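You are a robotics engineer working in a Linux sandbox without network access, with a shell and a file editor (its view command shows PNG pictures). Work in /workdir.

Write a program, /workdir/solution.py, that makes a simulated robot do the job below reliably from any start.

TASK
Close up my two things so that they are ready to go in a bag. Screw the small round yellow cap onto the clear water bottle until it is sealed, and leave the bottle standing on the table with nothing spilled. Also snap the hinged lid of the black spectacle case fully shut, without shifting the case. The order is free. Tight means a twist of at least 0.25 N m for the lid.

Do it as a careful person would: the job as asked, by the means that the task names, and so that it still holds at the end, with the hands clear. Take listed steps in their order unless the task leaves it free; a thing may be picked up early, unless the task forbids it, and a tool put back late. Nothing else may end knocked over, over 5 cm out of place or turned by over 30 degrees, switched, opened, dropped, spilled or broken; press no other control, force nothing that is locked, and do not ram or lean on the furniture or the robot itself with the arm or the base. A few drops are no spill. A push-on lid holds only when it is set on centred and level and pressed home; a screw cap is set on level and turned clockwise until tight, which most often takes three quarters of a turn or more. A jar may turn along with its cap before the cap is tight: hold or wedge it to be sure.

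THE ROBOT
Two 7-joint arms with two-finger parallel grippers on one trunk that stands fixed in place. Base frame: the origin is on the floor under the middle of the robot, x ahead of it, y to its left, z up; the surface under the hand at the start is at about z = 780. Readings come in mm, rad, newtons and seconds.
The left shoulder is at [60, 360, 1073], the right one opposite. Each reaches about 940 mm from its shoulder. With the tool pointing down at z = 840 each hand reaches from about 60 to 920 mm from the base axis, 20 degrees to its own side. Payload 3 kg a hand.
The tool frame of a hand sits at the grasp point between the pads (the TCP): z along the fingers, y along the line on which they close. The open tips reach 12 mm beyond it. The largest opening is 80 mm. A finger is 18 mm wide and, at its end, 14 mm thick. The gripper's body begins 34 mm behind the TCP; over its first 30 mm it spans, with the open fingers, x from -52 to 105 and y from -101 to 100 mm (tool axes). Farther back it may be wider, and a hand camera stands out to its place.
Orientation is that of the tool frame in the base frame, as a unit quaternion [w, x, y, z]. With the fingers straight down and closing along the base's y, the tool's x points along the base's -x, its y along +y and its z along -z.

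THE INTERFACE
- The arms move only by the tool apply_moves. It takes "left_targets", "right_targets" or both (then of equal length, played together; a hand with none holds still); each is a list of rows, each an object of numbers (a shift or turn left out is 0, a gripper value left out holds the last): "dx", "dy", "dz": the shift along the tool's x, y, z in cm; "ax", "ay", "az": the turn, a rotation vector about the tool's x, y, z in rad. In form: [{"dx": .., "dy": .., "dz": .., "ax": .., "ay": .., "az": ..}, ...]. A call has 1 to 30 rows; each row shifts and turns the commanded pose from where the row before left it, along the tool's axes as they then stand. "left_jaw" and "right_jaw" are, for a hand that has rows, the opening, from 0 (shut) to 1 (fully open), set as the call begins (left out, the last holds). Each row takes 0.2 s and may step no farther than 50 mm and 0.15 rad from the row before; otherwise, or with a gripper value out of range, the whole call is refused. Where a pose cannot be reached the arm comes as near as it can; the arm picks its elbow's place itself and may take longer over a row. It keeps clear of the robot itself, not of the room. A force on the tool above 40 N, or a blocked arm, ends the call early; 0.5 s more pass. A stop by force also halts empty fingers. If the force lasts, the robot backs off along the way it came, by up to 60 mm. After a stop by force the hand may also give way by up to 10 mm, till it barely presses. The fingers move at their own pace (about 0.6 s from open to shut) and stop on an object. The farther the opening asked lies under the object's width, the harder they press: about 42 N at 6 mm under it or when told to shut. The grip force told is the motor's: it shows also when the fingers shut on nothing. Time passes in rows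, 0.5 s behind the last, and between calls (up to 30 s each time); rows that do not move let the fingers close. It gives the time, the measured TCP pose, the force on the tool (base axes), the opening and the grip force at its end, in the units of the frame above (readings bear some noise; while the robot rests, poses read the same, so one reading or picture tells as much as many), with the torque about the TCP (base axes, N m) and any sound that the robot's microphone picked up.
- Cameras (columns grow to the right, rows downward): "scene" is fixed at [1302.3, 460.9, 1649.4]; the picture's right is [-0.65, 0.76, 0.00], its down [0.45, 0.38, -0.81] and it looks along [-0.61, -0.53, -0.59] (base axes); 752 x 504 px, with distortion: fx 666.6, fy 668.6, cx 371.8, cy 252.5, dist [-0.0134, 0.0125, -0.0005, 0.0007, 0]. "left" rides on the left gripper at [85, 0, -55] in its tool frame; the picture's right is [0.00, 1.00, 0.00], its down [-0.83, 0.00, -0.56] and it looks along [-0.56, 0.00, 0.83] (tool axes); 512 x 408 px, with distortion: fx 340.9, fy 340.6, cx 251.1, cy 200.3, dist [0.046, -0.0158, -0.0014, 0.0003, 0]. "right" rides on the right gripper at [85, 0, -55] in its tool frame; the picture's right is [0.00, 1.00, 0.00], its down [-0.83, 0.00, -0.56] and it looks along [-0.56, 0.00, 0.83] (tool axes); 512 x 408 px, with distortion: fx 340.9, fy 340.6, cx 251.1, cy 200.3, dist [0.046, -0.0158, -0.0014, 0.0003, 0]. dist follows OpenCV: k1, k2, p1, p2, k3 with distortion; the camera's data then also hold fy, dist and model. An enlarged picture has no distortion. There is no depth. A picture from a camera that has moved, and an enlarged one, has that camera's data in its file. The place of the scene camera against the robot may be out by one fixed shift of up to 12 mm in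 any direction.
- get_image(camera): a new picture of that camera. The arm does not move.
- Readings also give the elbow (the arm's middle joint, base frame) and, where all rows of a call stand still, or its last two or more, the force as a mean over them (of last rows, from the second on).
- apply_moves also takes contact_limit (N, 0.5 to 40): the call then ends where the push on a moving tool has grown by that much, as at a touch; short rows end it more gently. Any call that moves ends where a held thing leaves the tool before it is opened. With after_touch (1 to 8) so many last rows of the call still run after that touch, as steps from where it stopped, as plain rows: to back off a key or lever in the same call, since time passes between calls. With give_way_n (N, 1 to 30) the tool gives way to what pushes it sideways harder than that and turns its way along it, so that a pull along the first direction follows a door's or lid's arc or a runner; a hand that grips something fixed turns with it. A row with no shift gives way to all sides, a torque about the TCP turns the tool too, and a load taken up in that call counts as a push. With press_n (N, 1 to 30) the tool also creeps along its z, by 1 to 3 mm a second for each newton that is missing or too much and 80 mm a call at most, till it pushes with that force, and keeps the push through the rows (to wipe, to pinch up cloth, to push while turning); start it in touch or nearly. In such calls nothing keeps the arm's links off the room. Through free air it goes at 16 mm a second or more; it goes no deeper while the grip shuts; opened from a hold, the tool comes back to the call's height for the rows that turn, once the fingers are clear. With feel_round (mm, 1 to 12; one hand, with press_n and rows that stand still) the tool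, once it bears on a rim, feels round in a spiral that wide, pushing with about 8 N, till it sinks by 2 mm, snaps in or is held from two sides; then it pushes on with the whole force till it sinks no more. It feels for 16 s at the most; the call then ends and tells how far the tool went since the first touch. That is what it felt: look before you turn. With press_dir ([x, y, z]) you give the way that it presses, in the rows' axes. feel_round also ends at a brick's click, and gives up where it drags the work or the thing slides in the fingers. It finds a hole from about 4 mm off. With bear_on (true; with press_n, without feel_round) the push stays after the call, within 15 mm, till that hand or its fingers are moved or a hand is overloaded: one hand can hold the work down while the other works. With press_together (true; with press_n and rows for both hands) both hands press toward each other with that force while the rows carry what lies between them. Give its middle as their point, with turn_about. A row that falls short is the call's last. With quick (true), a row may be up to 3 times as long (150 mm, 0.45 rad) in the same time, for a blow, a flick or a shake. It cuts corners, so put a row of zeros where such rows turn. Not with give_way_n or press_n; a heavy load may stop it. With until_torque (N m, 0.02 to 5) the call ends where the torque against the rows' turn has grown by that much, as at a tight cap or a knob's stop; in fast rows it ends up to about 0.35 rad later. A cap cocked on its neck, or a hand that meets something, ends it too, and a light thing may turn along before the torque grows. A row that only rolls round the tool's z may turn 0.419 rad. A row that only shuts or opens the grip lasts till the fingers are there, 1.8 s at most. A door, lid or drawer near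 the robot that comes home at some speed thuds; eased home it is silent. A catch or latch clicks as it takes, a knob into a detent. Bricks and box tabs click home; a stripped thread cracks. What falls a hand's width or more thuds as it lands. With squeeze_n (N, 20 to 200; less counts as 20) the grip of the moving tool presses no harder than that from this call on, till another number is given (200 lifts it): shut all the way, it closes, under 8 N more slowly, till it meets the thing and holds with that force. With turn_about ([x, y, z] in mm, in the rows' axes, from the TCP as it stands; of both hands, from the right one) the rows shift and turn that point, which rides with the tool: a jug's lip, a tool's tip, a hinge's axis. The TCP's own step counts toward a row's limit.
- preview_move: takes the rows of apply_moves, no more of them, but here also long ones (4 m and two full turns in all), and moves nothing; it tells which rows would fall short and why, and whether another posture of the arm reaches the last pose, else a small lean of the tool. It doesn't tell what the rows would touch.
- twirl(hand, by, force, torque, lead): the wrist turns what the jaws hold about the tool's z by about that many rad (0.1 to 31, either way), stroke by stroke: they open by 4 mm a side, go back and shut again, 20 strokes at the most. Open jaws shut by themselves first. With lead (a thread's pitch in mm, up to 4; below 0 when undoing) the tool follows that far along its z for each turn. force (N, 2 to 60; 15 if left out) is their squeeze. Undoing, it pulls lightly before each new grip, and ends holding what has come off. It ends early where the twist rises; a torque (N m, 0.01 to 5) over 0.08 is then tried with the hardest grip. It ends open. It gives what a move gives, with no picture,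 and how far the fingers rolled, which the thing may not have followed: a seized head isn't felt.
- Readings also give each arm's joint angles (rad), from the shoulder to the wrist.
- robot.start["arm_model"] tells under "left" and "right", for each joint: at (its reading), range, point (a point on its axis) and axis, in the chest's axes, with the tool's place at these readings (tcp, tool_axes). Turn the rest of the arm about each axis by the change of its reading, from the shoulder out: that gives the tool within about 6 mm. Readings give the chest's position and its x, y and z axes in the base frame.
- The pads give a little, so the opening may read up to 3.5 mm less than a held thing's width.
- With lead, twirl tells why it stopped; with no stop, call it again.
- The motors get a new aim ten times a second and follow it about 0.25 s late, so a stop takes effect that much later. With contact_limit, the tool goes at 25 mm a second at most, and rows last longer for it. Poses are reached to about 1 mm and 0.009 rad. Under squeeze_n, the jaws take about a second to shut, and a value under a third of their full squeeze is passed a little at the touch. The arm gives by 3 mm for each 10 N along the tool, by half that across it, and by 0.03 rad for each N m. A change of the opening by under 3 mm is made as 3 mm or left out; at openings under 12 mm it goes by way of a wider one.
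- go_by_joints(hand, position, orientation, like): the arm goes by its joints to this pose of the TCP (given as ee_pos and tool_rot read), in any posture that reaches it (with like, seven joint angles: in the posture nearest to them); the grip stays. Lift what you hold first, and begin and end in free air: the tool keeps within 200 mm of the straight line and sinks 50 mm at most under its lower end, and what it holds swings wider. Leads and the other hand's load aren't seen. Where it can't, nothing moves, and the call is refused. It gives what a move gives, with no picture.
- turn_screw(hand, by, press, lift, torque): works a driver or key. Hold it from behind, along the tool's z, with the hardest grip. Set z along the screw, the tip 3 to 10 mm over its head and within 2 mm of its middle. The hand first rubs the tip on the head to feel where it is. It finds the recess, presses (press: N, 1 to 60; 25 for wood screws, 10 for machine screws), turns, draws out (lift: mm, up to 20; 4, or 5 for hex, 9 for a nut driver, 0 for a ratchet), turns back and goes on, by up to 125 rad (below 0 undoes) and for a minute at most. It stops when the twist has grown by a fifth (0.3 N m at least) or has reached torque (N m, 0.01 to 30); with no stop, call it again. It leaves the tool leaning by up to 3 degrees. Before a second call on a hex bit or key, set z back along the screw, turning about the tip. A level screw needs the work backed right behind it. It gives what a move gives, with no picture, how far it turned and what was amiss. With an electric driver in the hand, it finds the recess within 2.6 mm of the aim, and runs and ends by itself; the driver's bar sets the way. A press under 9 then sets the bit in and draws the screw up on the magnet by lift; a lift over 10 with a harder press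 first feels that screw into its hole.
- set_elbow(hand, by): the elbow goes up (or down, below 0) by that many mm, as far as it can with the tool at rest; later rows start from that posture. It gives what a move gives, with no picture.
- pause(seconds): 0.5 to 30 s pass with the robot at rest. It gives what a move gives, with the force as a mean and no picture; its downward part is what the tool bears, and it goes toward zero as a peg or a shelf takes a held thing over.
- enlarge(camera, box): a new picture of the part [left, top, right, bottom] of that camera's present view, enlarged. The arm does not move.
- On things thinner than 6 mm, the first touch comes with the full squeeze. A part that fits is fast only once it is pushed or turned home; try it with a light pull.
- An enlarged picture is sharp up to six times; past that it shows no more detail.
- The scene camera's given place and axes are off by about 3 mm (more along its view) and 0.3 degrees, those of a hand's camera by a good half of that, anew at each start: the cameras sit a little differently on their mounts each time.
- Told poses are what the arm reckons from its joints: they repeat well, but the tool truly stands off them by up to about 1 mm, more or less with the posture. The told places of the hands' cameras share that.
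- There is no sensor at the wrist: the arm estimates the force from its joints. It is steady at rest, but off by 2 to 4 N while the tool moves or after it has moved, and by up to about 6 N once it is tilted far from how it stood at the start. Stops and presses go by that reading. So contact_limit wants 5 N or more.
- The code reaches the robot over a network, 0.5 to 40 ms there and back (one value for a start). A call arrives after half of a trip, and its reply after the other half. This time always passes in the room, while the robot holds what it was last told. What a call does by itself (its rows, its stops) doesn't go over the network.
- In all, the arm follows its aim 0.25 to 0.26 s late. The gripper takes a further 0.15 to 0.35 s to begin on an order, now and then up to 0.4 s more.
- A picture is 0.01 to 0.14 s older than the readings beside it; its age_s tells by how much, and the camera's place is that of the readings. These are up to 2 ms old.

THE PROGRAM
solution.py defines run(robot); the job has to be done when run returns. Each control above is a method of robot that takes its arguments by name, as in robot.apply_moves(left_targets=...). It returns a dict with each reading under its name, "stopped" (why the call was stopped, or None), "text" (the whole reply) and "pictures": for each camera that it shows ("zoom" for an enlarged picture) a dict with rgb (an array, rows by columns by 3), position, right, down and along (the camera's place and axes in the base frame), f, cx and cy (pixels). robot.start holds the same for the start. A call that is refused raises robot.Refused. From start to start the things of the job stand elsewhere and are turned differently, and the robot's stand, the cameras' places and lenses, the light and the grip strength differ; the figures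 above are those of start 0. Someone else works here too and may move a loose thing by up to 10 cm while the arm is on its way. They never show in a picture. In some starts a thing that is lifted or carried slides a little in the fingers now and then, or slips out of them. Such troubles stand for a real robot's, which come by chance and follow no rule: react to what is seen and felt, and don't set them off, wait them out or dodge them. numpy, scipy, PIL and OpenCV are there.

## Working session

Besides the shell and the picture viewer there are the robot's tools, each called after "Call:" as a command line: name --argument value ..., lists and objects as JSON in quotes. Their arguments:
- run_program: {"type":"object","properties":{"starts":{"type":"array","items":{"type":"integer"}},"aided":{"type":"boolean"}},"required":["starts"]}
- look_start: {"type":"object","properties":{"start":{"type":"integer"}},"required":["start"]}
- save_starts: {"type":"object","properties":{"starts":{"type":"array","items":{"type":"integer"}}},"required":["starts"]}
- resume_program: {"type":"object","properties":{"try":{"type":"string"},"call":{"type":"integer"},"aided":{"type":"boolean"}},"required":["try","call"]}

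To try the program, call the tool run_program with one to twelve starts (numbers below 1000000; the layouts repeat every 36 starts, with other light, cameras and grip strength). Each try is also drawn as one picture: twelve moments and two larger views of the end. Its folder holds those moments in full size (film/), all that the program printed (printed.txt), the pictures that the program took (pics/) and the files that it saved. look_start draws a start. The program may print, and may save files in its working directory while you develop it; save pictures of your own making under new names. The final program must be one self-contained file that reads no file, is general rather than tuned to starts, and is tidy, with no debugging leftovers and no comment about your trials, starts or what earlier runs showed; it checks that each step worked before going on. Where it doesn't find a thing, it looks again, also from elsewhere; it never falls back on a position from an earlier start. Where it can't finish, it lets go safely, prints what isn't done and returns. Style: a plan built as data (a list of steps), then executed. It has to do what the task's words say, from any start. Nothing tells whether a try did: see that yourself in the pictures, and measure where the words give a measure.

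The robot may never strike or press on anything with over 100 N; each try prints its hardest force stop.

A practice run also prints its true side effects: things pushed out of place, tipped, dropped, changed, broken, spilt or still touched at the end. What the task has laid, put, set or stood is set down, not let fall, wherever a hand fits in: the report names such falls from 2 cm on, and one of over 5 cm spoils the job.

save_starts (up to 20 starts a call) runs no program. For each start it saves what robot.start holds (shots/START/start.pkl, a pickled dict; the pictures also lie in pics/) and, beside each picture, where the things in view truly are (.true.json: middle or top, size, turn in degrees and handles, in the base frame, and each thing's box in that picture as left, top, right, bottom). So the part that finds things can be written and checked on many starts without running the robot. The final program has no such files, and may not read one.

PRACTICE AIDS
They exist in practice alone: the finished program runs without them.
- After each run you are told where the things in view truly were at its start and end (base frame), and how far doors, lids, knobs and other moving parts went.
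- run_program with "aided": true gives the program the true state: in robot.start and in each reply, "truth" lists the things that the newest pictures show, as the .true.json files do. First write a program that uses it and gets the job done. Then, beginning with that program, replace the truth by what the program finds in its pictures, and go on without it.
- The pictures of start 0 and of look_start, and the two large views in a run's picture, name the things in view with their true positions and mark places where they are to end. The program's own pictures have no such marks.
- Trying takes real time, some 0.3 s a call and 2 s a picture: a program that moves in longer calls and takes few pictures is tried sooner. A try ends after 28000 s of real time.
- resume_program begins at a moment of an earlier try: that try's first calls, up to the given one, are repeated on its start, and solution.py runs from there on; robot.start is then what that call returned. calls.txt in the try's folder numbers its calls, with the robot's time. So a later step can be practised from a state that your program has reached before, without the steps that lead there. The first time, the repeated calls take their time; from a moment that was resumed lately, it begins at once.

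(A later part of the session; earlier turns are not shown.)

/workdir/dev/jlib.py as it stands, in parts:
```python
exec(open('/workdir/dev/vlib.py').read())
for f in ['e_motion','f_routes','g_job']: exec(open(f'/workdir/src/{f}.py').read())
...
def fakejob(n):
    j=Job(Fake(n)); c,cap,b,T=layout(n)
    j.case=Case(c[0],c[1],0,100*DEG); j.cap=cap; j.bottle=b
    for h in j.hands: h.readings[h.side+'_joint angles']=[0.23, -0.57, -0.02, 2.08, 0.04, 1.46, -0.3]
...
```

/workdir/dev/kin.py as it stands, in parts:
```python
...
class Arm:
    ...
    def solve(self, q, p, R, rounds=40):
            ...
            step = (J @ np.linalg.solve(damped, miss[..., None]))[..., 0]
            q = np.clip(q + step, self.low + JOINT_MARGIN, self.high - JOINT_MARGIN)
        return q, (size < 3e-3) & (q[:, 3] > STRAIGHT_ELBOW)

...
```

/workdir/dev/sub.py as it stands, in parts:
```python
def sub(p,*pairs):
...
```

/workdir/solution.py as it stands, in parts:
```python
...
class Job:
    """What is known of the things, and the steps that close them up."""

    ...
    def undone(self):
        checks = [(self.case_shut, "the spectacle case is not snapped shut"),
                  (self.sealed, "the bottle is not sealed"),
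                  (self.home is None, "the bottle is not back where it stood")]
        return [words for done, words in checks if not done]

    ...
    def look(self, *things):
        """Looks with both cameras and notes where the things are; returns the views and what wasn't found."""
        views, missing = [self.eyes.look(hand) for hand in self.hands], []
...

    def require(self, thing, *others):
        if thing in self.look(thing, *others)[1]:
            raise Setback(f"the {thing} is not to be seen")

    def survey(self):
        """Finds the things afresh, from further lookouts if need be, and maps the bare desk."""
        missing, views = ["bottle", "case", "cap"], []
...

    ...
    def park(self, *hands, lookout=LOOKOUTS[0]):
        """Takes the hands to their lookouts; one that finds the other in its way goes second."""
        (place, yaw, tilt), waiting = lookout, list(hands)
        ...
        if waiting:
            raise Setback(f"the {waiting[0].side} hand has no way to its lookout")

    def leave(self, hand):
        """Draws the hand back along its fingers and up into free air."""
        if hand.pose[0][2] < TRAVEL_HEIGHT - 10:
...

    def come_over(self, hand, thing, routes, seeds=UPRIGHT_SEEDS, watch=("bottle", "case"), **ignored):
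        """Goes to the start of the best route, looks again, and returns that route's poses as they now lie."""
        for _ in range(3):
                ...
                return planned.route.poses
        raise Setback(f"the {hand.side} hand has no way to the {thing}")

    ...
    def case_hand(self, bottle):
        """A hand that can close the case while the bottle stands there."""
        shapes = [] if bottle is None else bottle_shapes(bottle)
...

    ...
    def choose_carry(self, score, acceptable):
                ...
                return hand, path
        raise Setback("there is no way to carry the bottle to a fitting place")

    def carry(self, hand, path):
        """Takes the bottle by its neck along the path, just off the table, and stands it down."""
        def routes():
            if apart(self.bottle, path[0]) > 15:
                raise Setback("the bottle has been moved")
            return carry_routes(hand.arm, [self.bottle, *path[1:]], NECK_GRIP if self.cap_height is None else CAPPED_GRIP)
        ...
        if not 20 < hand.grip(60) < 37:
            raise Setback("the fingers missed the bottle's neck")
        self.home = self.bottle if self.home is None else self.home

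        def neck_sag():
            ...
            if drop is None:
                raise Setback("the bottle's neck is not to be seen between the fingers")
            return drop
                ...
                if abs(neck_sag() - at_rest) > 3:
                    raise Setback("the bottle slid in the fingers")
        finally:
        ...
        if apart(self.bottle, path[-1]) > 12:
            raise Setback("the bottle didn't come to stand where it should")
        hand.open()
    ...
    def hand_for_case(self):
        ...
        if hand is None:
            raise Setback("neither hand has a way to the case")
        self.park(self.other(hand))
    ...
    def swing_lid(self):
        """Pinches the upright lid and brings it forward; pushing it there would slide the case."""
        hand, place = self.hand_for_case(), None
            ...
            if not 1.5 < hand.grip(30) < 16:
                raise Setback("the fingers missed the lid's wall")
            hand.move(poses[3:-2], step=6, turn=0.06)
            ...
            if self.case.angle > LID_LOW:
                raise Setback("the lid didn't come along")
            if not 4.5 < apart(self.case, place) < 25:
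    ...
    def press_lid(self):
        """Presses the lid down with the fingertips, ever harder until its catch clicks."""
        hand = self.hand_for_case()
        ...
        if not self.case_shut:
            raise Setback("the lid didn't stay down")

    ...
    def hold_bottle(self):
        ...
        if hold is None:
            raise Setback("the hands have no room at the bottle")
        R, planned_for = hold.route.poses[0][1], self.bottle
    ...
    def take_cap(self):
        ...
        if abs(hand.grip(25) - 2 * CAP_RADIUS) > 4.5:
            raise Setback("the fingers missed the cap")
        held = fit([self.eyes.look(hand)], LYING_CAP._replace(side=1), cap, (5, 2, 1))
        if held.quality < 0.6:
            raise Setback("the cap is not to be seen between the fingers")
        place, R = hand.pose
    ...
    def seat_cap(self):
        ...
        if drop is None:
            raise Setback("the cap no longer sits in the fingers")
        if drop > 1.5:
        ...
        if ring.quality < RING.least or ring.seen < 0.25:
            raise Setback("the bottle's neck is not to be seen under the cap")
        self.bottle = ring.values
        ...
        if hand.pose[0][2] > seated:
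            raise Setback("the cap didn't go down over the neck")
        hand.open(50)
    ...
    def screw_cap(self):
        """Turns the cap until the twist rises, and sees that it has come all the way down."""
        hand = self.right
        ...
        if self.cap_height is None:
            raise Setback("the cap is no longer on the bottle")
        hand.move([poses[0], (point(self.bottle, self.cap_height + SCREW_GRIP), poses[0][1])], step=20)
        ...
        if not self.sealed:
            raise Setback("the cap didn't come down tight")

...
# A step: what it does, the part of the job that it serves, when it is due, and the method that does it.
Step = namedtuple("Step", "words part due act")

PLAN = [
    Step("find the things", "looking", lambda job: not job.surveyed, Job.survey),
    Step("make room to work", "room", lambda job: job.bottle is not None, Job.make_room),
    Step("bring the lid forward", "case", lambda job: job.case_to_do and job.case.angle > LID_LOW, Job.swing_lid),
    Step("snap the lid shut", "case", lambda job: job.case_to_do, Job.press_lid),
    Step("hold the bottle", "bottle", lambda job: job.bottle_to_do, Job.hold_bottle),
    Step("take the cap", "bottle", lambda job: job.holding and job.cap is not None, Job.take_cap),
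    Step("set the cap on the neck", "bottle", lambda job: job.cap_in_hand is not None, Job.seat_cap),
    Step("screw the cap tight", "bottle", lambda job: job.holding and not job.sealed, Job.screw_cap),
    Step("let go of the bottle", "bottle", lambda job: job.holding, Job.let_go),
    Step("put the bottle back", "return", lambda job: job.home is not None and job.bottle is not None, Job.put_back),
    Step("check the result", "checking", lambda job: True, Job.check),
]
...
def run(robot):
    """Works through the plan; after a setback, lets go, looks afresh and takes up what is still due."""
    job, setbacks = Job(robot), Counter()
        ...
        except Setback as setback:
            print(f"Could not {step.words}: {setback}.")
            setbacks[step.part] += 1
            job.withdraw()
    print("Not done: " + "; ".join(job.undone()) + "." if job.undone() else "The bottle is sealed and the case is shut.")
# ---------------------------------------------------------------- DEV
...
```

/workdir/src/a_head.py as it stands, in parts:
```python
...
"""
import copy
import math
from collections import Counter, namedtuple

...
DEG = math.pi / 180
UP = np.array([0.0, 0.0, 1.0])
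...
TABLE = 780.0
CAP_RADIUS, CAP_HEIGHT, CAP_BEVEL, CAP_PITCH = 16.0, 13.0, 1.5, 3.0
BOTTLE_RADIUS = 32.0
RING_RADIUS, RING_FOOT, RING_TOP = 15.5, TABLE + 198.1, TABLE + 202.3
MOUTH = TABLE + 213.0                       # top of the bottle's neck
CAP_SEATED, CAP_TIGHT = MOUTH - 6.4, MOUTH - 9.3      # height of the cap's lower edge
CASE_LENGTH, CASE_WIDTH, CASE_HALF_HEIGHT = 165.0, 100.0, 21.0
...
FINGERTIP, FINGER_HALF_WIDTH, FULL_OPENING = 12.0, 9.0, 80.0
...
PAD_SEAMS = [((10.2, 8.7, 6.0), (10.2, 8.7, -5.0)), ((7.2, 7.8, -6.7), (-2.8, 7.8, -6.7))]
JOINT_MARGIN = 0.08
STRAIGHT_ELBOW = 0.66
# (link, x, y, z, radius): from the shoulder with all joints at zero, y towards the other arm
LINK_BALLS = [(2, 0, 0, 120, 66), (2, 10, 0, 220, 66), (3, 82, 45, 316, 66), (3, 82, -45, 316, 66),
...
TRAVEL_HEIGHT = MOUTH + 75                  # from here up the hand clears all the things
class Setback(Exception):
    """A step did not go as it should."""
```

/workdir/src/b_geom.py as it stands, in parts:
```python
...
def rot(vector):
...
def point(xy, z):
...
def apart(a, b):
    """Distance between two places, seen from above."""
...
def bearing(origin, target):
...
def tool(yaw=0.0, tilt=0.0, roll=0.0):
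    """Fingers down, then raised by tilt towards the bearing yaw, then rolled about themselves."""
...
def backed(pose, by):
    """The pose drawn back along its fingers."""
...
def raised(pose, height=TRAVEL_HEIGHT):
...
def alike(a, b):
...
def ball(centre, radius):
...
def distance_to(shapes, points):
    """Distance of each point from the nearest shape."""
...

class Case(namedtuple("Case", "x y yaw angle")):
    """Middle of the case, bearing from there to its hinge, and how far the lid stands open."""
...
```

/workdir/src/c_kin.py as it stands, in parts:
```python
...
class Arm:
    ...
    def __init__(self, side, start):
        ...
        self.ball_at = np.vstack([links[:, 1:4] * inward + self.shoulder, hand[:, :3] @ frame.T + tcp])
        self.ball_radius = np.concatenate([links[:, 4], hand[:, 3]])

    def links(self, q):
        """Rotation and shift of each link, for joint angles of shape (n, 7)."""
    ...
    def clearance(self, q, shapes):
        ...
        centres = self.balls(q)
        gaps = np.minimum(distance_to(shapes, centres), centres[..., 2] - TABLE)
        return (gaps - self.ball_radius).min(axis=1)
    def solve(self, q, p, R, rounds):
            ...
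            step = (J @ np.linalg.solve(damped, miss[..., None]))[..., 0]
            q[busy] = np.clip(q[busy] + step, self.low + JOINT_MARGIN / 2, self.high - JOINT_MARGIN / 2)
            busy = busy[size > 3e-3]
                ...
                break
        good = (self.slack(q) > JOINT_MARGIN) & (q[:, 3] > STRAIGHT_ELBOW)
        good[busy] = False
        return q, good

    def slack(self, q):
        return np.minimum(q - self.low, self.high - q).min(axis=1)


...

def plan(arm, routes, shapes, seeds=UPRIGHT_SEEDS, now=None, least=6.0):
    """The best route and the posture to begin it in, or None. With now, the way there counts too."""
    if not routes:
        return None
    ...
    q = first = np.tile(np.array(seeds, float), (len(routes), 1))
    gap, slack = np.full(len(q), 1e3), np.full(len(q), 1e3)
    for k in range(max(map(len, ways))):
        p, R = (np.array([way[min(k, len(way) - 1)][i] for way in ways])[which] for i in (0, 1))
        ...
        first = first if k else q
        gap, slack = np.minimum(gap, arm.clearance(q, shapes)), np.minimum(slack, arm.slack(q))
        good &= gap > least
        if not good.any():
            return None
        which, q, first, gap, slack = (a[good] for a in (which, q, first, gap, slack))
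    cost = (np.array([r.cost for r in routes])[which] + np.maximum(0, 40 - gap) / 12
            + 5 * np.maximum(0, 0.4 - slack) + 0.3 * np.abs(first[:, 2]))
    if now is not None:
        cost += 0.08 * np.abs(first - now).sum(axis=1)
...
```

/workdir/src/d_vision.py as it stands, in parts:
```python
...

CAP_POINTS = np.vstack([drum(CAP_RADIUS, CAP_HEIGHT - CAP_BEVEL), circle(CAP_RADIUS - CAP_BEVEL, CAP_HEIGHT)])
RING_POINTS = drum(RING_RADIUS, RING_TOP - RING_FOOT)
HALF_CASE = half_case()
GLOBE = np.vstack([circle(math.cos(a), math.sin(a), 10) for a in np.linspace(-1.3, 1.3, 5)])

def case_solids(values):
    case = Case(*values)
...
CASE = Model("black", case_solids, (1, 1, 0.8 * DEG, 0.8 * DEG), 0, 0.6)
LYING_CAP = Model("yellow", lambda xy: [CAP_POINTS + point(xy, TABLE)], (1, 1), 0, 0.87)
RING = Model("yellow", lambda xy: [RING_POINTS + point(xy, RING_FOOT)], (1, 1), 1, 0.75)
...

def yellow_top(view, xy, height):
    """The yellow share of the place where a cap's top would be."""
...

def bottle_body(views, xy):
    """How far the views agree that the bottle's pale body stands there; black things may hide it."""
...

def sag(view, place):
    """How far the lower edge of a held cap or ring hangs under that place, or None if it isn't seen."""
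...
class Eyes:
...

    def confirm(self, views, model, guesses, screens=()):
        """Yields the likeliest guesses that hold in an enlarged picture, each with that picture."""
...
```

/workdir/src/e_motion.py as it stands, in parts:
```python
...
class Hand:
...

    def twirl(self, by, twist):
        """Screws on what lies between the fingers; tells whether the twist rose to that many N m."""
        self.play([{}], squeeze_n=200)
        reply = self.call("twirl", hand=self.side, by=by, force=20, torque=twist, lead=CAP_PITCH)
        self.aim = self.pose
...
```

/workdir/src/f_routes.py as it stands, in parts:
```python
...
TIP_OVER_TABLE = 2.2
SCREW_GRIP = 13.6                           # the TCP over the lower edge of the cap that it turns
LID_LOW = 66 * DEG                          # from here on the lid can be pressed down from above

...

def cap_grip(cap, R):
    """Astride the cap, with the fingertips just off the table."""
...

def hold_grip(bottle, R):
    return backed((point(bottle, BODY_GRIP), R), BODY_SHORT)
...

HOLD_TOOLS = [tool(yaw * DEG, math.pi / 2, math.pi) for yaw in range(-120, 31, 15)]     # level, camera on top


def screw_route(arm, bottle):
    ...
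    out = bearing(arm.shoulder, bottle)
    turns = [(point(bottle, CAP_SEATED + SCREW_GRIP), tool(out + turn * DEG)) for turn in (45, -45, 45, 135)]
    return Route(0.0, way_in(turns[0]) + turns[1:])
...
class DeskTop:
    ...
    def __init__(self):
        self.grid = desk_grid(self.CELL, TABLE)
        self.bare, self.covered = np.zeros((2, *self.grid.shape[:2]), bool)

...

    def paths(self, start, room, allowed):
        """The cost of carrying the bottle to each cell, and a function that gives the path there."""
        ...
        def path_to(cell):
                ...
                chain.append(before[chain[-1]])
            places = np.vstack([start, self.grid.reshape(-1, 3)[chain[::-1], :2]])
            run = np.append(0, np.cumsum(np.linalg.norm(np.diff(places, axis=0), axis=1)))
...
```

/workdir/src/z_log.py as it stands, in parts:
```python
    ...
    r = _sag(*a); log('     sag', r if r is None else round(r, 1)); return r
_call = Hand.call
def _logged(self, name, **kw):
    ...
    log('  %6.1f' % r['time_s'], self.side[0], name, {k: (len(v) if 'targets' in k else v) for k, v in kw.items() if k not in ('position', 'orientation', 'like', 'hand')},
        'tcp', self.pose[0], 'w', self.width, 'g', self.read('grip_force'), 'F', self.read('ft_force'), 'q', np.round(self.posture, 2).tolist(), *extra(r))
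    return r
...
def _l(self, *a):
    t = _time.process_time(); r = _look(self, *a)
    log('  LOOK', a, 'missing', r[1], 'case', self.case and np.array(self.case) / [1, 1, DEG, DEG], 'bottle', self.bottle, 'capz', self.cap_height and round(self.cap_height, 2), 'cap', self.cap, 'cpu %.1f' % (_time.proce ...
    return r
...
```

View /tmp/m.png

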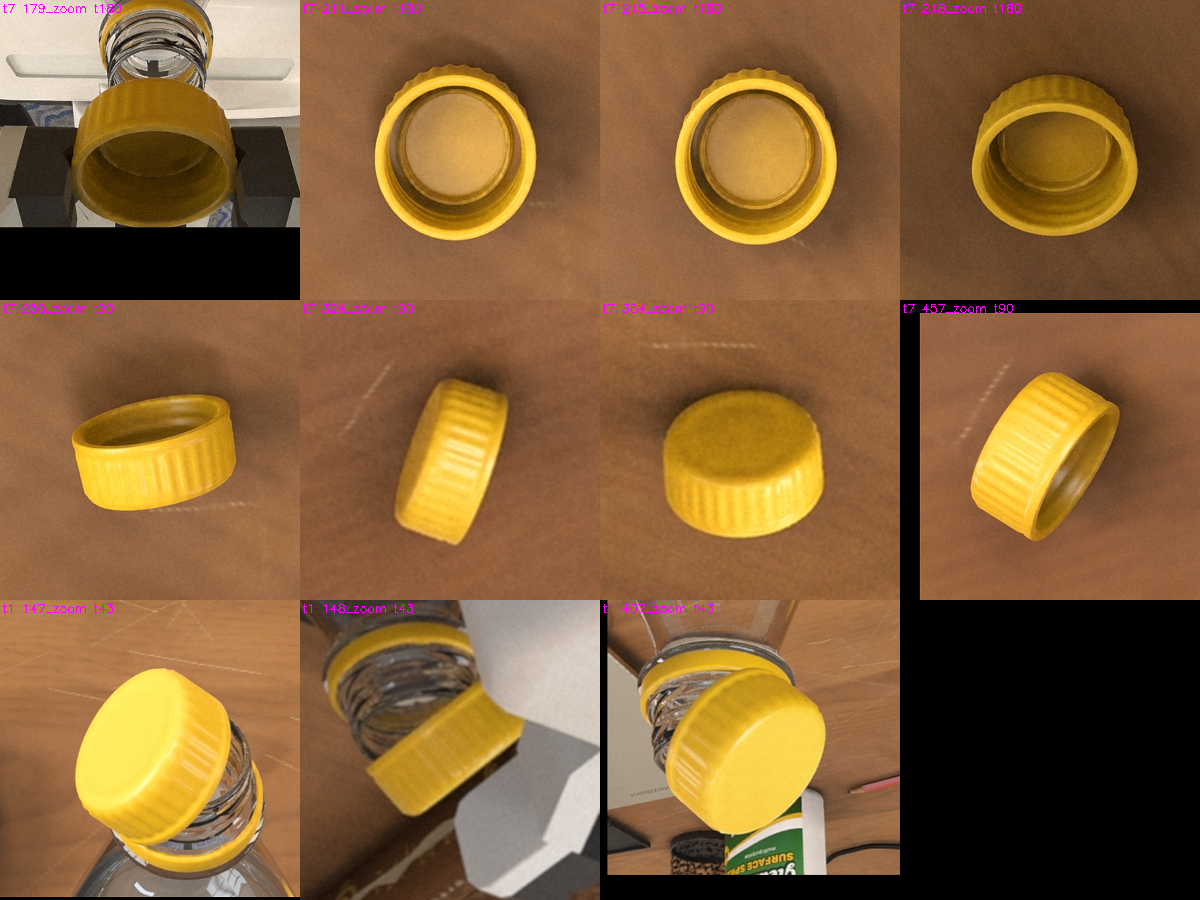

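```bash
cd /workdir; mkdir -p dev/src_ctx4; cp src/*.py dev/src_ctx4/; python - <<'E'
import sys; sys.path.insert(0,'dev')
from sub import sub
sub('src/a_head.py',
("CAP_SEATED, CAP_TIGHT = MOUTH - 6.4, MOUTH - 9.3      # height of the cap's lower edge",
 "CAP_ON_RIM, CAP_SEATED, CAP_TIGHT = MOUTH + 6.5, MOUTH + 0.1, MOUTH - 2.8       # heights of the cap's middle"),
("JOINT_MARGIN = 0.08\nSTRAIGHT_ELBOW = 0.66\n","JOINT_MARGIN = 0.05\nSTRAIGHT_ELBOW = 0.47                       # the elbow's angle when the arm is at full stretch\n"))
s=open('src/b_geom.py').read()
s=s.replace('''class Case(namedtuple''','''def cap_depth(axis):
    """How far the cap reaches below its middle when its axis points this way."""
    return CAP_RADIUS * math.hypot(axis[0], axis[1]) + CAP_HEIGHT / 2 * abs(axis[2])


class Cap(namedtuple("Cap", "x y z yaw tilt")):
    """Middle of the cap, and how far its top is tipped from level towards the bearing yaw."""

    @classmethod
    def lying(cls, x, y, yaw=0.0, tilt=0.0):
        return cls(x, y, TABLE + cap_depth([math.sin(tilt), 0, math.cos(tilt)]), yaw, tilt)

    @property
    def centre(self):
        return np.array(self[:3])

    @property
    def axes(self):
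        """The last column points from the opening to the top."""
        return rot([0, 0, self.yaw]) @ rot([0, self.tilt, 0])

    @property
    def on_bottle(self):
        return self.z > RING_FOOT


class Case(namedtuple''')
open('src/b_geom.py','w').write(s)

sub('src/c_kin.py',
('''        self.ball_radius = np.concatenate([links[:, 4], hand[:, 3]])
''','''        self.ball_radius = np.concatenate([links[:, 4], hand[:, 3]])
        self.ball_floor = np.repeat([TABLE, TABLE - 40], [len(links), len(hand)])   # routes keep the hand off the table
'''),
("centres[..., 2] - TABLE)","centres[..., 2] - self.ball_floor)"),
('''        good = (self.slack(q) > JOINT_MARGIN) & (q[:, 3] > STRAIGHT_ELBOW)
        good[busy] = False
        return q, good

    def slack(self, q):
        return np.minimum(q - self.low, self.high - q).min(axis=1)
''','''        arrived = np.ones(len(q), bool)
        arrived[busy] = False
        return q, arrived

    def spare(self, q, shapes):
        """What each posture has to spare, in mm: the least of its room, its reach and its joints' travel."""
        travel = np.minimum(q - self.low, self.high - q).min(axis=1) - JOINT_MARGIN
        reach = np.maximum(0, q[:, 3] - STRAIGHT_ELBOW) ** 2
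        return np.minimum.reduce([self.clearance(q, shapes), 90 * reach, 100 * travel])
'''),
("self.low + JOINT_MARGIN / 2, self.high - JOINT_MARGIN / 2)","self.low + JOINT_MARGIN, self.high - JOINT_MARGIN)"),
('''

def plan(arm, routes, shapes, seeds=UPRIGHT_SEEDS, now=None, least=6.0):''','''# what a route must have to spare: to choose a place for it, to count on it, to set out on it, to go on with it
AMPLE, ENOUGH, SLIGHT, BARE = 16.0, 10.0, 6.0, 3.0


def plan(arm, routes, shapes, least, seeds=UPRIGHT_SEEDS, now=None):'''),
('''    gap, slack = np.full(len(q), 1e3), np.full(len(q), 1e3)
''','''    spare = np.full(len(q), 1e3)
'''),
('''        gap, slack = np.minimum(gap, arm.clearance(q, shapes)), np.minimum(slack, arm.slack(q))
        good &= gap > least
''','''        spare = np.minimum(spare, arm.spare(q, shapes))
        good &= spare > least
'''),
('''        which, q, first, gap, slack = (a[good] for a in (which, q, first, gap, slack))
    cost = (np.array([r.cost for r in routes])[which] + np.maximum(0, 40 - gap) / 12
            + 5 * np.maximum(0, 0.4 - slack) + 0.3 * np.abs(first[:, 2]))
''','''        which, q, first, spare = (a[good] for a in (which, q, first, spare))
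    cost = np.array([r.cost for r in routes])[which] + np.maximum(0, 35 - spare) / 12 + 0.3 * np.abs(first[:, 2])
'''))

s=open('src/d_vision.py').read()
s=s.replace('''CAP_POINTS = np.vstack([drum(CAP_RADIUS, CAP_HEIGHT - CAP_BEVEL), circle(CAP_RADIUS - CAP_BEVEL, CAP_HEIGHT)])
''','''CAP_POINTS = np.vstack([drum(CAP_RADIUS, CAP_HEIGHT - CAP_BEVEL), circle(CAP_RADIUS - CAP_BEVEL, CAP_HEIGHT)])
CAP_POINTS -= CAP_HEIGHT / 2 * UP
''')
s=s.replace('''def case_solids(values):''','''def cap_solids(cap):
    return [cap.centre + CAP_POINTS @ cap.axes.T]


def case_solids(values):''')
s=s.replace('''LYING_CAP = Model("yellow", lambda xy: [CAP_POINTS + point(xy, TABLE)], (1, 1), 0, 0.87)''',
'''LYING_CAP = Model("yellow", lambda values: cap_solids(Cap.lying(*values)), (1, 1, 3 * DEG, 0), 0, 0.87)''')
a=s.index('def yellow_top('); b=s.index('def bottle_body(')
s=s[:a]+s[b:]
a=s.index('def sag(')
s=s[:a]+'''def shading(view, cap):
    """How uneven the light is on the face that the cap turns to the camera; its hollow is shaded, its top isn't."""
    towards = np.sign((view.position - cap.centre) @ cap.axes[:, 2])
    face = np.vstack([circle(radius, towards * CAP_HEIGHT / 2, 48) for radius in (7, 9, 11, 12.5)])
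    light = view.at(cv2.GaussianBlur(view.rgb[..., 1], (0, 0), 1.5), cap.centre + face @ cap.axes.T)
    dark, bright = np.percentile(light, (8, 92))
    return 1 - dark / (bright + 1)


def cap_at(view, xy):
    """The cap as it lies near this place, flat or on its side, or None."""
    lies = [(0.0, 0.0)] + [(yaw * DEG, math.pi / 2) for yaw in range(0, 180, 45)]
    fits = [fit([view], LYING_CAP, [xy[0], xy[1], *lie], (5, 2, 1.5)) for lie in lies]
    found = max(fits, key=lambda found: found.quality - 0.02 * found.values[3])
    if found.quality < LYING_CAP.least or found.seen < 0.25:
        return None
    cap = Cap.lying(*found.values)
    if (shading(view, cap) > 0.22) == ((view.position - cap.centre) @ cap.axes[:, 2] > 0):
        return cap._replace(yaw=cap.yaw + math.pi, tilt=math.pi - cap.tilt)
    return cap


def cap_on(view, bottle):
    """The cap as it sits on the bottle, level or askew, or None."""
    grid = point(bottle, MOUTH) + np.moveaxis(np.mgrid[-30:31, -30:31, 0:1], 0, -1)[:, :, 0]
    yellow = (view.sample(view.maps["yellow"] * view.clear, view.project(grid)) > 0.15).astype(np.uint8)
    patch = cv2.morphologyEx(yellow, cv2.MORPH_OPEN, cv2.getStructuringElement(cv2.MORPH_ELLIPSE, (13, 13))) > 0
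    if patch[22:39, 22:39].mean() < 0.4:
        return None
    middle = grid[patch].mean(axis=0)
    level = Model("yellow", lambda z: cap_solids(Cap(*bottle, z[0], 0, 0)), (1,), -1, 0.7)
    found = fit([view], level, [CAP_SEATED], (6, 2, 1.5))
    if found.quality > level.least:
        return Cap(*bottle, found.values[0], bearing(bottle, middle), 0.0)
    return Cap(*middle, bearing(bottle, middle), 40 * DEG)


'''+s[a:]
a=s.index('    def confirm(')
s=s[:a]+'''    def close_ups(self, views, model, guesses, screens=()):
        """Yields the likeliest guesses, each with an enlarged picture of it."""
        rough = [fit([view.without(screens)], model, guess, (5, 2)) for view, guess in guesses]
        views, tried = [view.without(screens) for view in views], []
        for xy, quality, seen in sorted(rough, key=lambda found: -found.quality * min(found.seen, 0.7)):
            if quality < 0.35 or seen < 0.25 or len(tried) == 4 or any(apart(xy, other) < 12 for other in tried):
                continue
            tried.append(xy)
            points = model.solids(xy)[0]
            for view in sorted(views, key=lambda view: -view.scale(points[0]) * view.shows(points) ** 2):
                if view.shows(points) > 0.25:
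                    yield xy, self.closer(view, points.mean(axis=0)).without(screens)

    def find_cap(self, views, screens, last):
        """The cap on the desk. A far look doesn't overrule how it was last seen to lie at the same place."""
        guesses = [(view, [*xy, 0, 0]) for view in views
                   for xy in yellow_spots(view.without(screens), TABLE + CAP_HEIGHT / 2, 0, 4)]
        for xy, close in self.close_ups(views, LYING_CAP, guesses, screens):
            cap = cap_at(close, xy)
            if cap is not None:
                far = close.depth(cap.centre) > 420
                return last if far and last and not last.on_bottle and apart(last, cap) < 12 else cap
        return None

    def find_bottle(self, views, last):
        """Where the bottle stands, and the cap if that is on it. A cap that sits askew may hide the ring."""
        def close_ups():
            if last is not None:
                yield from self.close_ups(views, RING, [(view, last) for view in views])
            yield from self.close_ups(views, RING, [
                (view, xy) for view in views for height, inner in ((RING_TOP - 2, 13), (MOUTH - 5, 0))
                for xy in yellow_spots(view, height, inner, 12) if bottle_body(views, xy) > 0.55])
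        for xy, close in close_ups():
            ring = fit([close], RING, xy, (5, 2, 1.5))
            if ring.quality > RING.least and ring.seen > 0.25:
                return ring.values, cap_on(close, ring.values)
        if last is not None and bottle_body(views, last) > 0.55:
            for view in views:
                cap = cap_on(view, last)
                if cap is not None:
                    return last, cap
        return None, None


'''
open('src/d_vision.py','w').write(s)

s=open('src/f_routes.py').read()
s=s.replace('''SCREW_GRIP = 13.6                           # the TCP over the lower edge of the cap that it turns
''','''OVER_CAP = 7.1                              # the TCP over the middle of a cap on the bottle
CAP_OPENING = 52.0
# tilts of the tool between which a cap can be turned over on the desk; below zero the camera is the lower side
TUMBLES = [(-25, 55), (50, -30), (0, 45), (0, 55), (-25, 25), (45, 0), (20, -28)]
''')
a=s.index('def cap_grip('); b=s.index('def hold_grip(')
s=s[:a]+'''def off_table(place, R):
    """The pose, raised if need be until the fingertips are just off the table."""
    return point(place, max(place[2], TABLE + TIP_OVER_TABLE + tip_depth(R))), R


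def cap_grip(cap, R):
    return off_table(cap.centre - 0.5 * FINGERTIP * R[:, 2], R)


def fingers_fit(grip, shapes):
    """Whether the open fingers find room there."""
    places = [(0, side * (CAP_OPENING / 2 + y), z) for side in (1, -1) for y, z in ((7, 5), (17, -25))]
    return distance_to(shapes, grip[0] + places @ grip[1].T).min() > 14


def cap_routes(arm, cap, bottle, shapes):
    """Onto the cap, up, and over to above the bottle's mouth with the cap kept level."""
    routes = []
    turn = rot((bearing(arm.shoulder, bottle) - bearing(arm.shoulder, cap)) * UP)
    for cost, R in leaning_tools(arm, cap, (6, 12, 20, 28, 36), (-45, -20, 0, 20, 45)):
        grip = cap_grip(cap, R)
        over = (point(bottle, CAP_ON_RIM + 12) + turn @ (grip[0] - cap.centre), turn @ R)
        if fingers_fit(grip, shapes):
            routes.append(Route(cost, [*way_in(grip), backed(grip, BACK_OFF), raised(backed(grip, BACK_OFF), over[0][2]), over]))
    return routes


def tumble_routes(arm, cap, shapes):
    """Onto the cap, round the line between the pads, and down: from upside down to its side, from there upright."""
    out, flat = bearing(arm.shoulder, cap), cap.tilt > 135 * DEG
    yaws = [out + turn * DEG for turn in range(-90, 91, 30)] if flat else [cap.yaw, cap.yaw + math.pi]
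    routes = []
    for yaw, (before, after) in itertools.product(yaws, TUMBLES):
        grip = cap_grip(cap, tool(yaw, before * DEG, math.pi))
        for put_yaw in (yaw, out, out - 50 * DEG, out + 50 * DEG):
            R = tool(put_yaw, after * DEG, math.pi)
            turn = R @ grip[1].T
            axis = turn @ cap.axes[:, 2]
            put = off_table(point(cap, TABLE + cap_depth(axis) + 1.5) + turn @ (grip[0] - cap.centre), R)
            gain = (cap.tilt - math.acos(axis[2])) / DEG
            if gain > (79 if flat else 44) and fingers_fit(grip, shapes) and fingers_fit(put, shapes):
                upright = [tool(each, 0, math.pi) for each in (yaw, put_yaw)]
                lifted = [(point(cap, TABLE + 35), each) for each in (grip[1], *upright, R)]
                cost = abs(math.remainder(put_yaw - yaw, 2 * math.pi)) / 3 - gain / 20
                routes.append(Route(cost, [*way_in(grip), *lifted, put, *way_out(put)]))
    return routes


def lift_off_routes(cap, spots):
    """Upright onto a cap on the bottle, closing across its lean, and down to one of these spots on the desk."""
    routes = []
    for (cost, spot), turn, swivel in itertools.product(enumerate(spots), (0, math.pi), (0, -1, 1)):
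        grip = (point(cap, CAP_SEATED + OVER_CAP), tool(cap.yaw + turn))
        put = off_table(point(spot, TABLE), tool(cap.yaw + turn + swivel))
        routes.append(Route(cost / 5 + abs(swivel) / 5, [*way_in(grip), backed(grip, BACK_OFF), *way_in(put)]))
    return routes


'''+s[b:]
s=s.replace('''HOLD_TOOLS = [tool(yaw * DEG, math.pi / 2, math.pi) for yaw in range(-120, 31, 15)]     # level, camera on top
''','''def hold_tools(arm):
    """Level, with the camera on top, from the arm's own side or from behind."""
    return [tool(-np.sign(arm.shoulder[1]) * yaw * DEG, math.pi / 2, math.pi) for yaw in range(-30, 121, 15)]
''')
s=s.replace("CAP_SEATED + SCREW_GRIP","CAP_SEATED + OVER_CAP")
s=s.replace('''    def paths(self''','''    def best(self, scores, count):
        """The cells of the lowest finite scores, well apart."""
        scores, cells = scores.copy(), []
        while len(cells) < count and np.isfinite(scores.min()):
            cells.append(int(np.argmin(scores)))
            scores[self.distance(self.places[cells[-1]]) < 35] = np.inf
        return cells

    def paths(self''')
s=s.replace('''        self.bare, self.covered = np.zeros(''','''        self.places = self.grid.reshape(-1, 3)[:, :2]
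        self.bare, self.covered = np.zeros(''')
s=s.replace("self.grid.reshape(-1, 3)[chain[::-1], :2]","self.places[chain[::-1]]")
open('src/f_routes.py','w').write(s)
sub('src/a_head.py',("import copy\n","import copy\nimport itertools\n"))
E
cat > src/g_job.py <<'E'
# ---------------------------------------------------------------- the job

# where the hands wait and look from, as (position, yaw, tilt) of the left one; the right one mirrors it
LOOKOUTS = [((450, 275, 1300), -0.5, 0.18), ((640, 380, 1300), -1.3, 0.0), ((430, 210, 1330), 0.15, 0.0)]
SHUT_LID = 10 * DEG                         # a lid that was pressed home looks no wider open than this
SOFT_HOLD = (57.0, 55.0, 53.0), 9.0         # openings tried on the thin bottle, until it is held with so many N
TWISTS = (0.44, 0.34)                       # N m: asked of the cap, and the least that will do
TRIES = {"looking": 3, "room": 8, "case": 4, "cap": 6, "bottle": 8, "return": 8, "checking": 2}

Hold = namedtuple("Hold", "cost hand R posture")


class Job:
    """What is known of the things, and the steps that close them up."""

    def __init__(self, robot):
        readings = dict(robot.start)
        self.hands = self.left, self.right = [Hand(side, robot, readings) for side in ("left", "right")]
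        self.eyes, self.desk = Eyes(robot, self.hands), DeskTop()
        self.tries = dict(TRIES)
        self.case = self.bottle = self.cap = None       # as last seen
        self.home = None                                # where the bottle stood, while it stands elsewhere
        self.holder = None                              # the hand that holds the bottle
        self.cap_in_hand = self.way_down = None         # where a held cap sits in the tool frame; its way to the desk
        self.surveyed = self.snapped = self.seated = self.tightened = False
        self.vain_turns = 0                             # how often the cap was turned without coming tight

    # ------------------------------------------------------------ how things stand

    @property
    def case_shut(self):
        return self.snapped and self.case is not None and self.case.angle < SHUT_LID

    @property
    def case_to_do(self):
        return self.case is not None and not self.case_shut and self.tries["case"] > 0

    @property
    def capped(self):
        return self.cap is not None and self.cap.on_bottle

    @property
    def cap_overturned(self):
        return self.cap is not None and not self.capped and self.cap.tilt > 0

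    @property
    def sealed(self):
        return self.tightened and self.capped

    @property
    def bottle_to_do(self):
        found = self.bottle is not None and self.cap is not None
        return found and not self.sealed and self.tries["bottle"] > 0 and (self.tries["cap"] > 0 or not self.cap_overturned)

    def undone(self):
        checks = [(self.case_shut, "the spectacle case is not snapped shut"),
                  (self.sealed, "the bottle is not sealed"),
                  (self.home is None, "the bottle is not back where it stood")]
        return [words for done, words in checks if not done]

    def other(self, hand):
        return self.right if hand is self.left else self.left

    def nearest_first(self, place):
        return sorted(self.hands, key=lambda hand: apart(hand.arm.shoulder, place))

    def things(self, bottle):
        """The shapes of the case, and of the bottle if it stood there."""
        return (self.case.shapes() if self.case else []) + ([] if bottle is None else bottle_shapes(bottle))

    def obstacles(self, hand, case=True, bottle=True):
        other = self.other(hand)
        shapes = other.arm.shapes(other.posture) + (self.things(None) if case else [])
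        return shapes + (bottle_shapes(self.bottle) if bottle and self.bottle is not None else [])

    # ------------------------------------------------------------ looking

    def look(self, *things):
        """Looks with both cameras and notes where the things are; returns the views and what wasn't found."""
        views, found = [self.eyes.look(hand) for hand in self.hands], {}
        if "bottle" in things:
            found["bottle"], cap = self.eyes.find_bottle(views, self.bottle)
            if found["bottle"] is not None:
                self.bottle = found["bottle"]
                self.cap = cap if cap or self.capped else self.cap
        screens = [] if self.bottle is None else bottle_solids(self.bottle)
        if "case" in things:
            found["case"] = find_case([view.without(screens) for view in views], self.case)
            self.case = found["case"] or self.case
        if "cap" in things and not self.capped:
            found["cap"] = self.eyes.find_cap(views, screens, self.cap)
            self.cap = found["cap"] or self.cap
        return views, [thing for thing, sighting in found.items() if sighting is None]

    def require(self, thing, *others):
        if thing in self.look(thing, *others)[1]:
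            raise Setback(f"the {thing} is not to be seen")

    def survey(self):
        """Finds the things afresh, from further lookouts if need be, and maps the bare desk."""
        missing, views = ["bottle", "case", "cap"], []
        for lookout in LOOKOUTS:
            self.park(*self.hands, lookout=lookout)
            more, missing = self.look(*missing, *(["bottle"] if missing == ["cap"] else []))
            views += more
            if not missing:
                break
        for thing in missing:
            setattr(self, thing, None)
        solids = (case_solids(self.case) if self.case else []) + (cap_solids(self.cap) if self.cap else [])
        self.desk.update(views, solids + ([] if self.bottle is None else bottle_solids(self.bottle)))
        for place, radius in ((self.bottle, BOTTLE_RADIUS), (self.cap, CAP_RADIUS)):
            if place is not None:
                self.desk.free(place, radius)
        self.park(*self.hands)
        self.surveyed = True

    # ------------------------------------------------------------ coming and going

    def park(self, *hands, lookout=LOOKOUTS[0]):
        """Takes the hands to their lookouts; one that finds the other in its way goes second."""
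        (place, yaw, tilt), waiting = lookout, list(hands)
        for hand in 2 * hands:
            side = 1 if hand is self.left else -1
            pose = (np.array(place, float) * [1, side, 1], tool(side * yaw, tilt))
            if hand in waiting and not alike(pose, hand.pose):
                planned = plan(hand.arm, [Route(0.0, [pose])], self.obstacles(hand), SLIGHT, now=hand.posture)
                if planned is None:
                    continue
                hand.swing(pose, planned.posture)
            waiting = [other for other in waiting if other is not hand]
        if waiting:
            raise Setback(f"the {waiting[0].side} hand has no way to its lookout")

    def leave(self, hand):
        """Draws the hand back along its fingers and up into free air."""
        if hand.pose[0][2] < TRAVEL_HEIGHT - 10:
            hand.move(way_out(hand.pose))

    def come_over(self, hand, thing, routes, watch, seeds=UPRIGHT_SEEDS, **ignored):
        """Goes to the start of the best route, looks again, and returns that route's poses as they now lie."""
        for _ in range(3):
            planned = plan(hand.arm, routes(), self.obstacles(hand, **ignored), SLIGHT, seeds, hand.posture)
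            if planned is None:
                break
            hand.swing(planned.route.poses[0], planned.posture)
            self.require(thing, *watch)
            near = [route for route in routes() if alike(route.poses[0], hand.pose)]
            planned = plan(hand.arm, near, self.obstacles(hand, **ignored), BARE, [hand.posture])
            if planned is not None:
                return planned.route.poses
        raise Setback(f"the {hand.side} hand has no way to the {thing}")

    def come_near(self, hand, thing, *arguments, **options):
        """As come_over; then goes down to just short of the thing and sees that it is still there."""
        poses = self.come_over(hand, thing, *arguments, **options)
        hand.move(poses[:2])
        before = getattr(self, thing)
        self.look(thing)
        if apart(getattr(self, thing), before) > 12:
            raise Setback(f"the {thing} has been moved")
        setattr(self, thing, before)
        return poses

    def lay_cap_down(self):
        """Takes a cap that is still in the hand down to the desk, until it touches."""
        hand, self.cap_in_hand = self.other(self.holder), None
        if hand.grip(25) > CAP_RADIUS:
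            hand.move([raised(hand.pose), *self.way_down[:2], backed(self.way_down[2], 20)])
            hand.attempt(self.way_down[2:3], step=5, contact_limit=7)
        hand.open(CAP_OPENING)
        self.leave(hand)

    def withdraw(self):
        """Puts down what the hands hold and takes them into free air, as far as they will go."""
        if self.cap_in_hand is not None:
            with contextlib.suppress(Setback):
                self.lay_cap_down()
        for hand in sorted(self.hands, key=lambda hand: hand is self.holder):
            with contextlib.suppress(Setback):
                if hand.width < FULL_OPENING - 3:
                    hand.open(min(FULL_OPENING, hand.width + 25))
                self.leave(hand)
        self.surveyed, self.holder = False, None

    # ------------------------------------------------------------ which hand does what

    def case_hand(self, bottle, least=ENOUGH):
        """A hand that can close the case while the bottle stands there."""
        shapes = [] if bottle is None else bottle_shapes(bottle)
        low = self.case._replace(angle=min(self.case.angle, LID_LOW))
        for hand in self.nearest_first(self.case):
            work = [press_routes(hand.arm, low)] + ([swing_routes(self.case, self.case)] if self.case.angle > LID_LOW else [])
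            if all(plan(hand.arm, routes, shapes, least) for routes in work):
                return hand
        return None

    def tumbling_hand(self, bottle, least=ENOUGH):
        """A hand that can turn the cap over on the desk while the bottle stands there."""
        shapes = self.things(bottle) + self.desk.clutter(self.cap)
        for hand in self.nearest_first(self.cap):
            if plan(hand.arm, tumble_routes(hand.arm, self.cap, shapes), shapes, least):
                return hand
        return None

    def best_hold(self, bottle, least=ENOUGH):
        """A hold on the bottle for one hand that leaves the other room to fetch the cap and screw it on."""
        shapes = bottle_shapes(bottle) + (self.case._replace(angle=0.0).shapes() if self.case else [])
        around, choices = shapes + self.desk.clutter(bottle), []
        for hand in self.hands:
            arm, other = hand.arm, self.other(hand).arm
            work = [[screw_route(other, bottle)]]
            work += [] if self.capped else [cap_routes(other, Cap.lying(*self.cap[:2]), bottle, shapes)]
            if not all(plan(other, routes, shapes, least) for routes in work):
                continue
            holds = [plan(arm, [hold_route(bottle, R)], around, least, OVERTURNED_SEEDS) for R in hold_tools(arm)]
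            for hold in sorted(filter(None, holds), key=lambda hold: hold.cost):
                R = hold.route.poses[0][1]
                held, _ = arm.solve([hold.final_posture], *hold_grip(bottle, R), 12)
                plans = [plan(other, routes, shapes + arm.shapes(held[0]), least) for routes in work]
                if all(plans) and arm.spare(held, [])[0] > least - BARE:
                    choices.append(Hold(hold.cost + sum(each.cost for each in plans), hand, R, hold.posture))
                    break
        return min(choices, key=lambda hold: hold.cost, default=None)

    def workable(self, bottle, least):
        """Whether the hands can do all that is due while the bottle stands there."""
        if self.case_to_do and not self.case_hand(bottle, least) and self.case_hand(None, least):
            return False
        if self.bottle_to_do and self.cap_overturned and not self.tumbling_hand(bottle, least):
            return False
        return not self.bottle_to_do or self.best_hold(bottle, least) is not None

    # ------------------------------------------------------------ moving the bottle

    def carries(self, score):
        """Yields the hand and the path for each way to carry the bottle, to the places of the lowest score first."""
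        cap = [] if self.cap is None or self.capped else [ball(self.cap.centre, CAP_RADIUS)]
        room, options = self.desk.room(self.things(None) + cap), []
        for hand in self.hands:
            cost, path_to = self.desk.paths(self.bottle, room, self.desk.distance(hand.arm.shoulder) < CARRY_REACH)
            scores = score(cost, room) + 0.3 * max(0.0, apart(self.bottle, hand.arm.shoulder) - 750)
            options += [(scores.flat[cell], hand, path_to(cell)) for cell in self.desk.best(scores, 16)]
        for _, hand, path in sorted(options, key=lambda option: option[0]):
            if plan(hand.arm, carry_routes(hand.arm, path, NECK_GRIP), self.things(None), ENOUGH):
                yield hand, path

    def carry(self, hand, path):
        """Takes the bottle by its neck along the path, just off the table, and stands it down."""
        def routes():
            if apart(self.bottle, path[0]) > 15:
                raise Setback("the bottle has been moved")
            return carry_routes(hand.arm, [self.bottle, *path[1:]], CAPPED_GRIP if self.capped else NECK_GRIP)
        hand.open(60)
        poses = self.come_near(hand, "bottle", routes, ("case", "cap"), bottle=False)
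        hand.move(poses[2:3], step=15)
        if not 20 < hand.grip(60) < 37:
            raise Setback("the fingers missed the bottle's neck")
        self.home = self.bottle if self.home is None else self.home

        def neck_sag():
            drop = sag(self.eyes.look(hand), hand.pose[0] - (poses[2][0][2] - RING_FOOT) * UP)
            if drop is None:
                raise Setback("the bottle's neck is not to be seen between the fingers")
            return drop
        at_rest = neck_sag()
        try:
            hand.move(poses[3:4], step=4)
            for pose in poses[4:-3]:
                hand.move([pose], step=11)
                self.bottle = hand.pose[0][:2]
                if abs(neck_sag() - at_rest) > 3:
                    raise Setback("the bottle slid in the fingers")
        finally:
            hand.attempt([(point(hand.aim[0], poses[2][0][2] - 2), hand.aim[1])], step=2, contact_limit=6)
        hand.open(60)
        self.leave(hand)
        self.require("bottle")
        if apart(self.bottle, path[-1]) > 12:
            raise Setback("the bottle didn't come to stand where it should")
        hand.open()
        self.park(hand)

    def make_room(self):
        """Brings the bottle to where the hands can work, unless it stands there already."""
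        def score(cost, room):
            scores = []
            for hand in self.hands:
                holding, capping = (self.desk.distance(each.arm.shoulder) for each in (hand, self.other(hand)))
                wants = [holding - 850, capping - 740, 85 - room]
                if self.cap is not None and not self.capped:
                    beyond = (self.cap.y - self.desk.grid[..., 1]) * np.sign(hand.arm.shoulder[1])
                    wants += [130 - self.desk.distance(self.cap), 0.4 * (beyond + 30)]
                allowed = (room > BOTTLE_RADIUS + 28) & (holding < 905) & (capping < 780)
                scores.append(np.where(allowed, 0.7 * cost + 2 * np.maximum(0, wants).sum(axis=0), np.inf))
            return np.minimum(*scores)
        if self.workable(self.bottle, ENOUGH + 2):
            return
        for least in (AMPLE, ENOUGH):
            for hand, path in self.carries(score):
                if self.workable(path[-1], least):
                    return self.carry(hand, path)
        raise Setback("there is no way to carry the bottle to a fitting place")

    def put_back(self):
        def score(cost, room):
            away = self.desk.distance(self.home)
            return np.where(np.isfinite(cost) & (away < 45), 10 * away + 8 * np.maximum(0, BOTTLE_RADIUS + 14 - room), np.inf)
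        if apart(self.bottle, self.home) > 20:
            self.survey()
            way = None if self.bottle is None else next(self.carries(score), None)
            if way is None:
                raise Setback("there is no way to carry the bottle back")
            self.carry(*way)
        self.home = None

    # ------------------------------------------------------------ the case

    def hand_for_case(self):
        hand = self.case_hand(self.bottle, SLIGHT + 2)
        if hand is None:
            raise Setback("neither hand has a way to the case")
        self.park(self.other(hand))
        return hand

    def swing_lid(self):
        """Pinches the upright lid and brings it forward; pushing it there would slide the case."""
        hand, place = self.hand_for_case(), None

        def routes():
            return swing_routes(self.case, place or self.case)
        for _ in range(2):
            hand.open(64)
            poses = self.come_near(hand, "case", routes, ("bottle",), case=False)
            place = place or self.case
            hand.move(poses[2:3], step=15)
            if not 1.5 < hand.grip(30) < 16:
                raise Setback("the fingers missed the lid's wall")
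            hand.move(poses[3:-2], step=6, turn=0.06)
            hand.open(52)
            hand.move(poses[-2:], step=25)
            self.park(hand)
            self.case = place._replace(angle=55 * DEG)
            self.require("case")
            if self.case.angle > LID_LOW:
                raise Setback("the lid didn't come along")
            if not 4.5 < apart(self.case, place) < 25:
                break

    def press_lid(self):
        """Presses the lid down with the fingertips, ever harder until its catch clicks."""
        hand = self.hand_for_case()
        hand.open(0)
        poses = self.come_near(hand, "case", lambda: press_routes(hand.arm, self.case), ("bottle",), case=False)
        hand.heard = ""
        hand.move(poses[2:3], step=15)
        hand.attempt(poses[3:], step=8)
        for force in (8, 18, 30):
            hand.play([{}] * 6, press_n=force, press_dir=hand.downward)
            if "click" in hand.heard:
                break
        self.snapped = hand.pose[0][2] < poses[-1][0][2] + 3
        self.leave(hand)
        hand.open()
        self.park(hand)
        self.case = self.case._replace(angle=0.0)
        self.require("case")
        if not self.case_shut:
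            raise Setback("the lid didn't stay down")

    # ------------------------------------------------------------ the cap and the bottle

    def grip_cap(self, hand, routes):
        """Closes the fingers on the cap where it lies; returns the poses of the route taken."""
        hand.open(CAP_OPENING)
        poses = self.come_over(hand, "cap", routes, ("case",))
        hand.move(poses[:2])
        before = self.cap
        self.require("cap")
        if apart(self.cap, before) > 10 or self.cap.axes[:, 2] @ before.axes[:, 2] < math.cos(15 * DEG):
            raise Setback("the cap doesn't lie as it did")
        poses[2] = cap_grip(self.cap, poses[2][1])
        hand.move([backed(poses[2], 25), poses[2]], step=15)
        if abs(hand.grip(25) - 2 * CAP_RADIUS) > 4.5:
            raise Setback("the fingers missed the cap")
        return poses

    def right_cap(self):
        """Turns the cap on the desk, a quarter turn at a time, until its top is up."""
        for _ in range(3):
            hand = self.tumbling_hand(self.bottle, SLIGHT + 2)
            if hand is None:
                raise Setback("neither hand has room to turn the cap over")
            self.park(self.other(hand))
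            shapes = self.things(self.bottle) + self.desk.clutter(self.cap)
            poses = self.grip_cap(hand, lambda: tumble_routes(hand.arm, self.cap, shapes))
            hand.move(poses[3:-3], step=15)
            hand.attempt(poses[-3:-2], step=4, contact_limit=7)
            hand.open(CAP_OPENING)
            hand.move(poses[-2:], step=25)
            self.cap = None
            self.require("cap")
            self.park(hand)
            if not self.cap_overturned:
                return
        raise Setback("the cap still doesn't lie top up")

    def hold_bottle(self):
        hold, planned_for = self.best_hold(self.bottle, SLIGHT + 2), self.bottle
        if hold is None:
            raise Setback("the hands have no room at the bottle")
        hand = hold.hand

        def routes():
            if apart(self.bottle, planned_for) > 15:
                raise Setback("the bottle has been moved")
            return [hold_route(self.bottle, hold.R)]
        self.park(self.other(hand))
        hand.open()
        self.come_near(hand, "bottle", routes, ("case", "cap"), [hold.posture])
        hand.move([hold_grip(self.bottle, hold.R)], step=15)
        widths, force = SOFT_HOLD
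        for width in widths:
            hand.grip(20, width)
            if hand.read("grip_force") > force:
                self.holder = hand
                return
            hand.open(74)
        raise Setback("the fingers missed the bottle")

    def lift_cap_off(self):
        """Takes a cap that sits badly off the bottle and lays it on the desk."""
        hand = self.other(self.holder)
        reach, room = self.desk.distance(hand.arm.shoulder), self.desk.room(self.things(self.bottle))
        spots = self.desk.places[self.desk.best(np.where(room > 45, np.abs(reach - 640) - 2 * np.minimum(room, 120), np.inf), 6)]

        def routes():
            if not self.capped:
                raise Setback("the cap is no longer on the bottle")
            return lift_off_routes(self.cap, spots)
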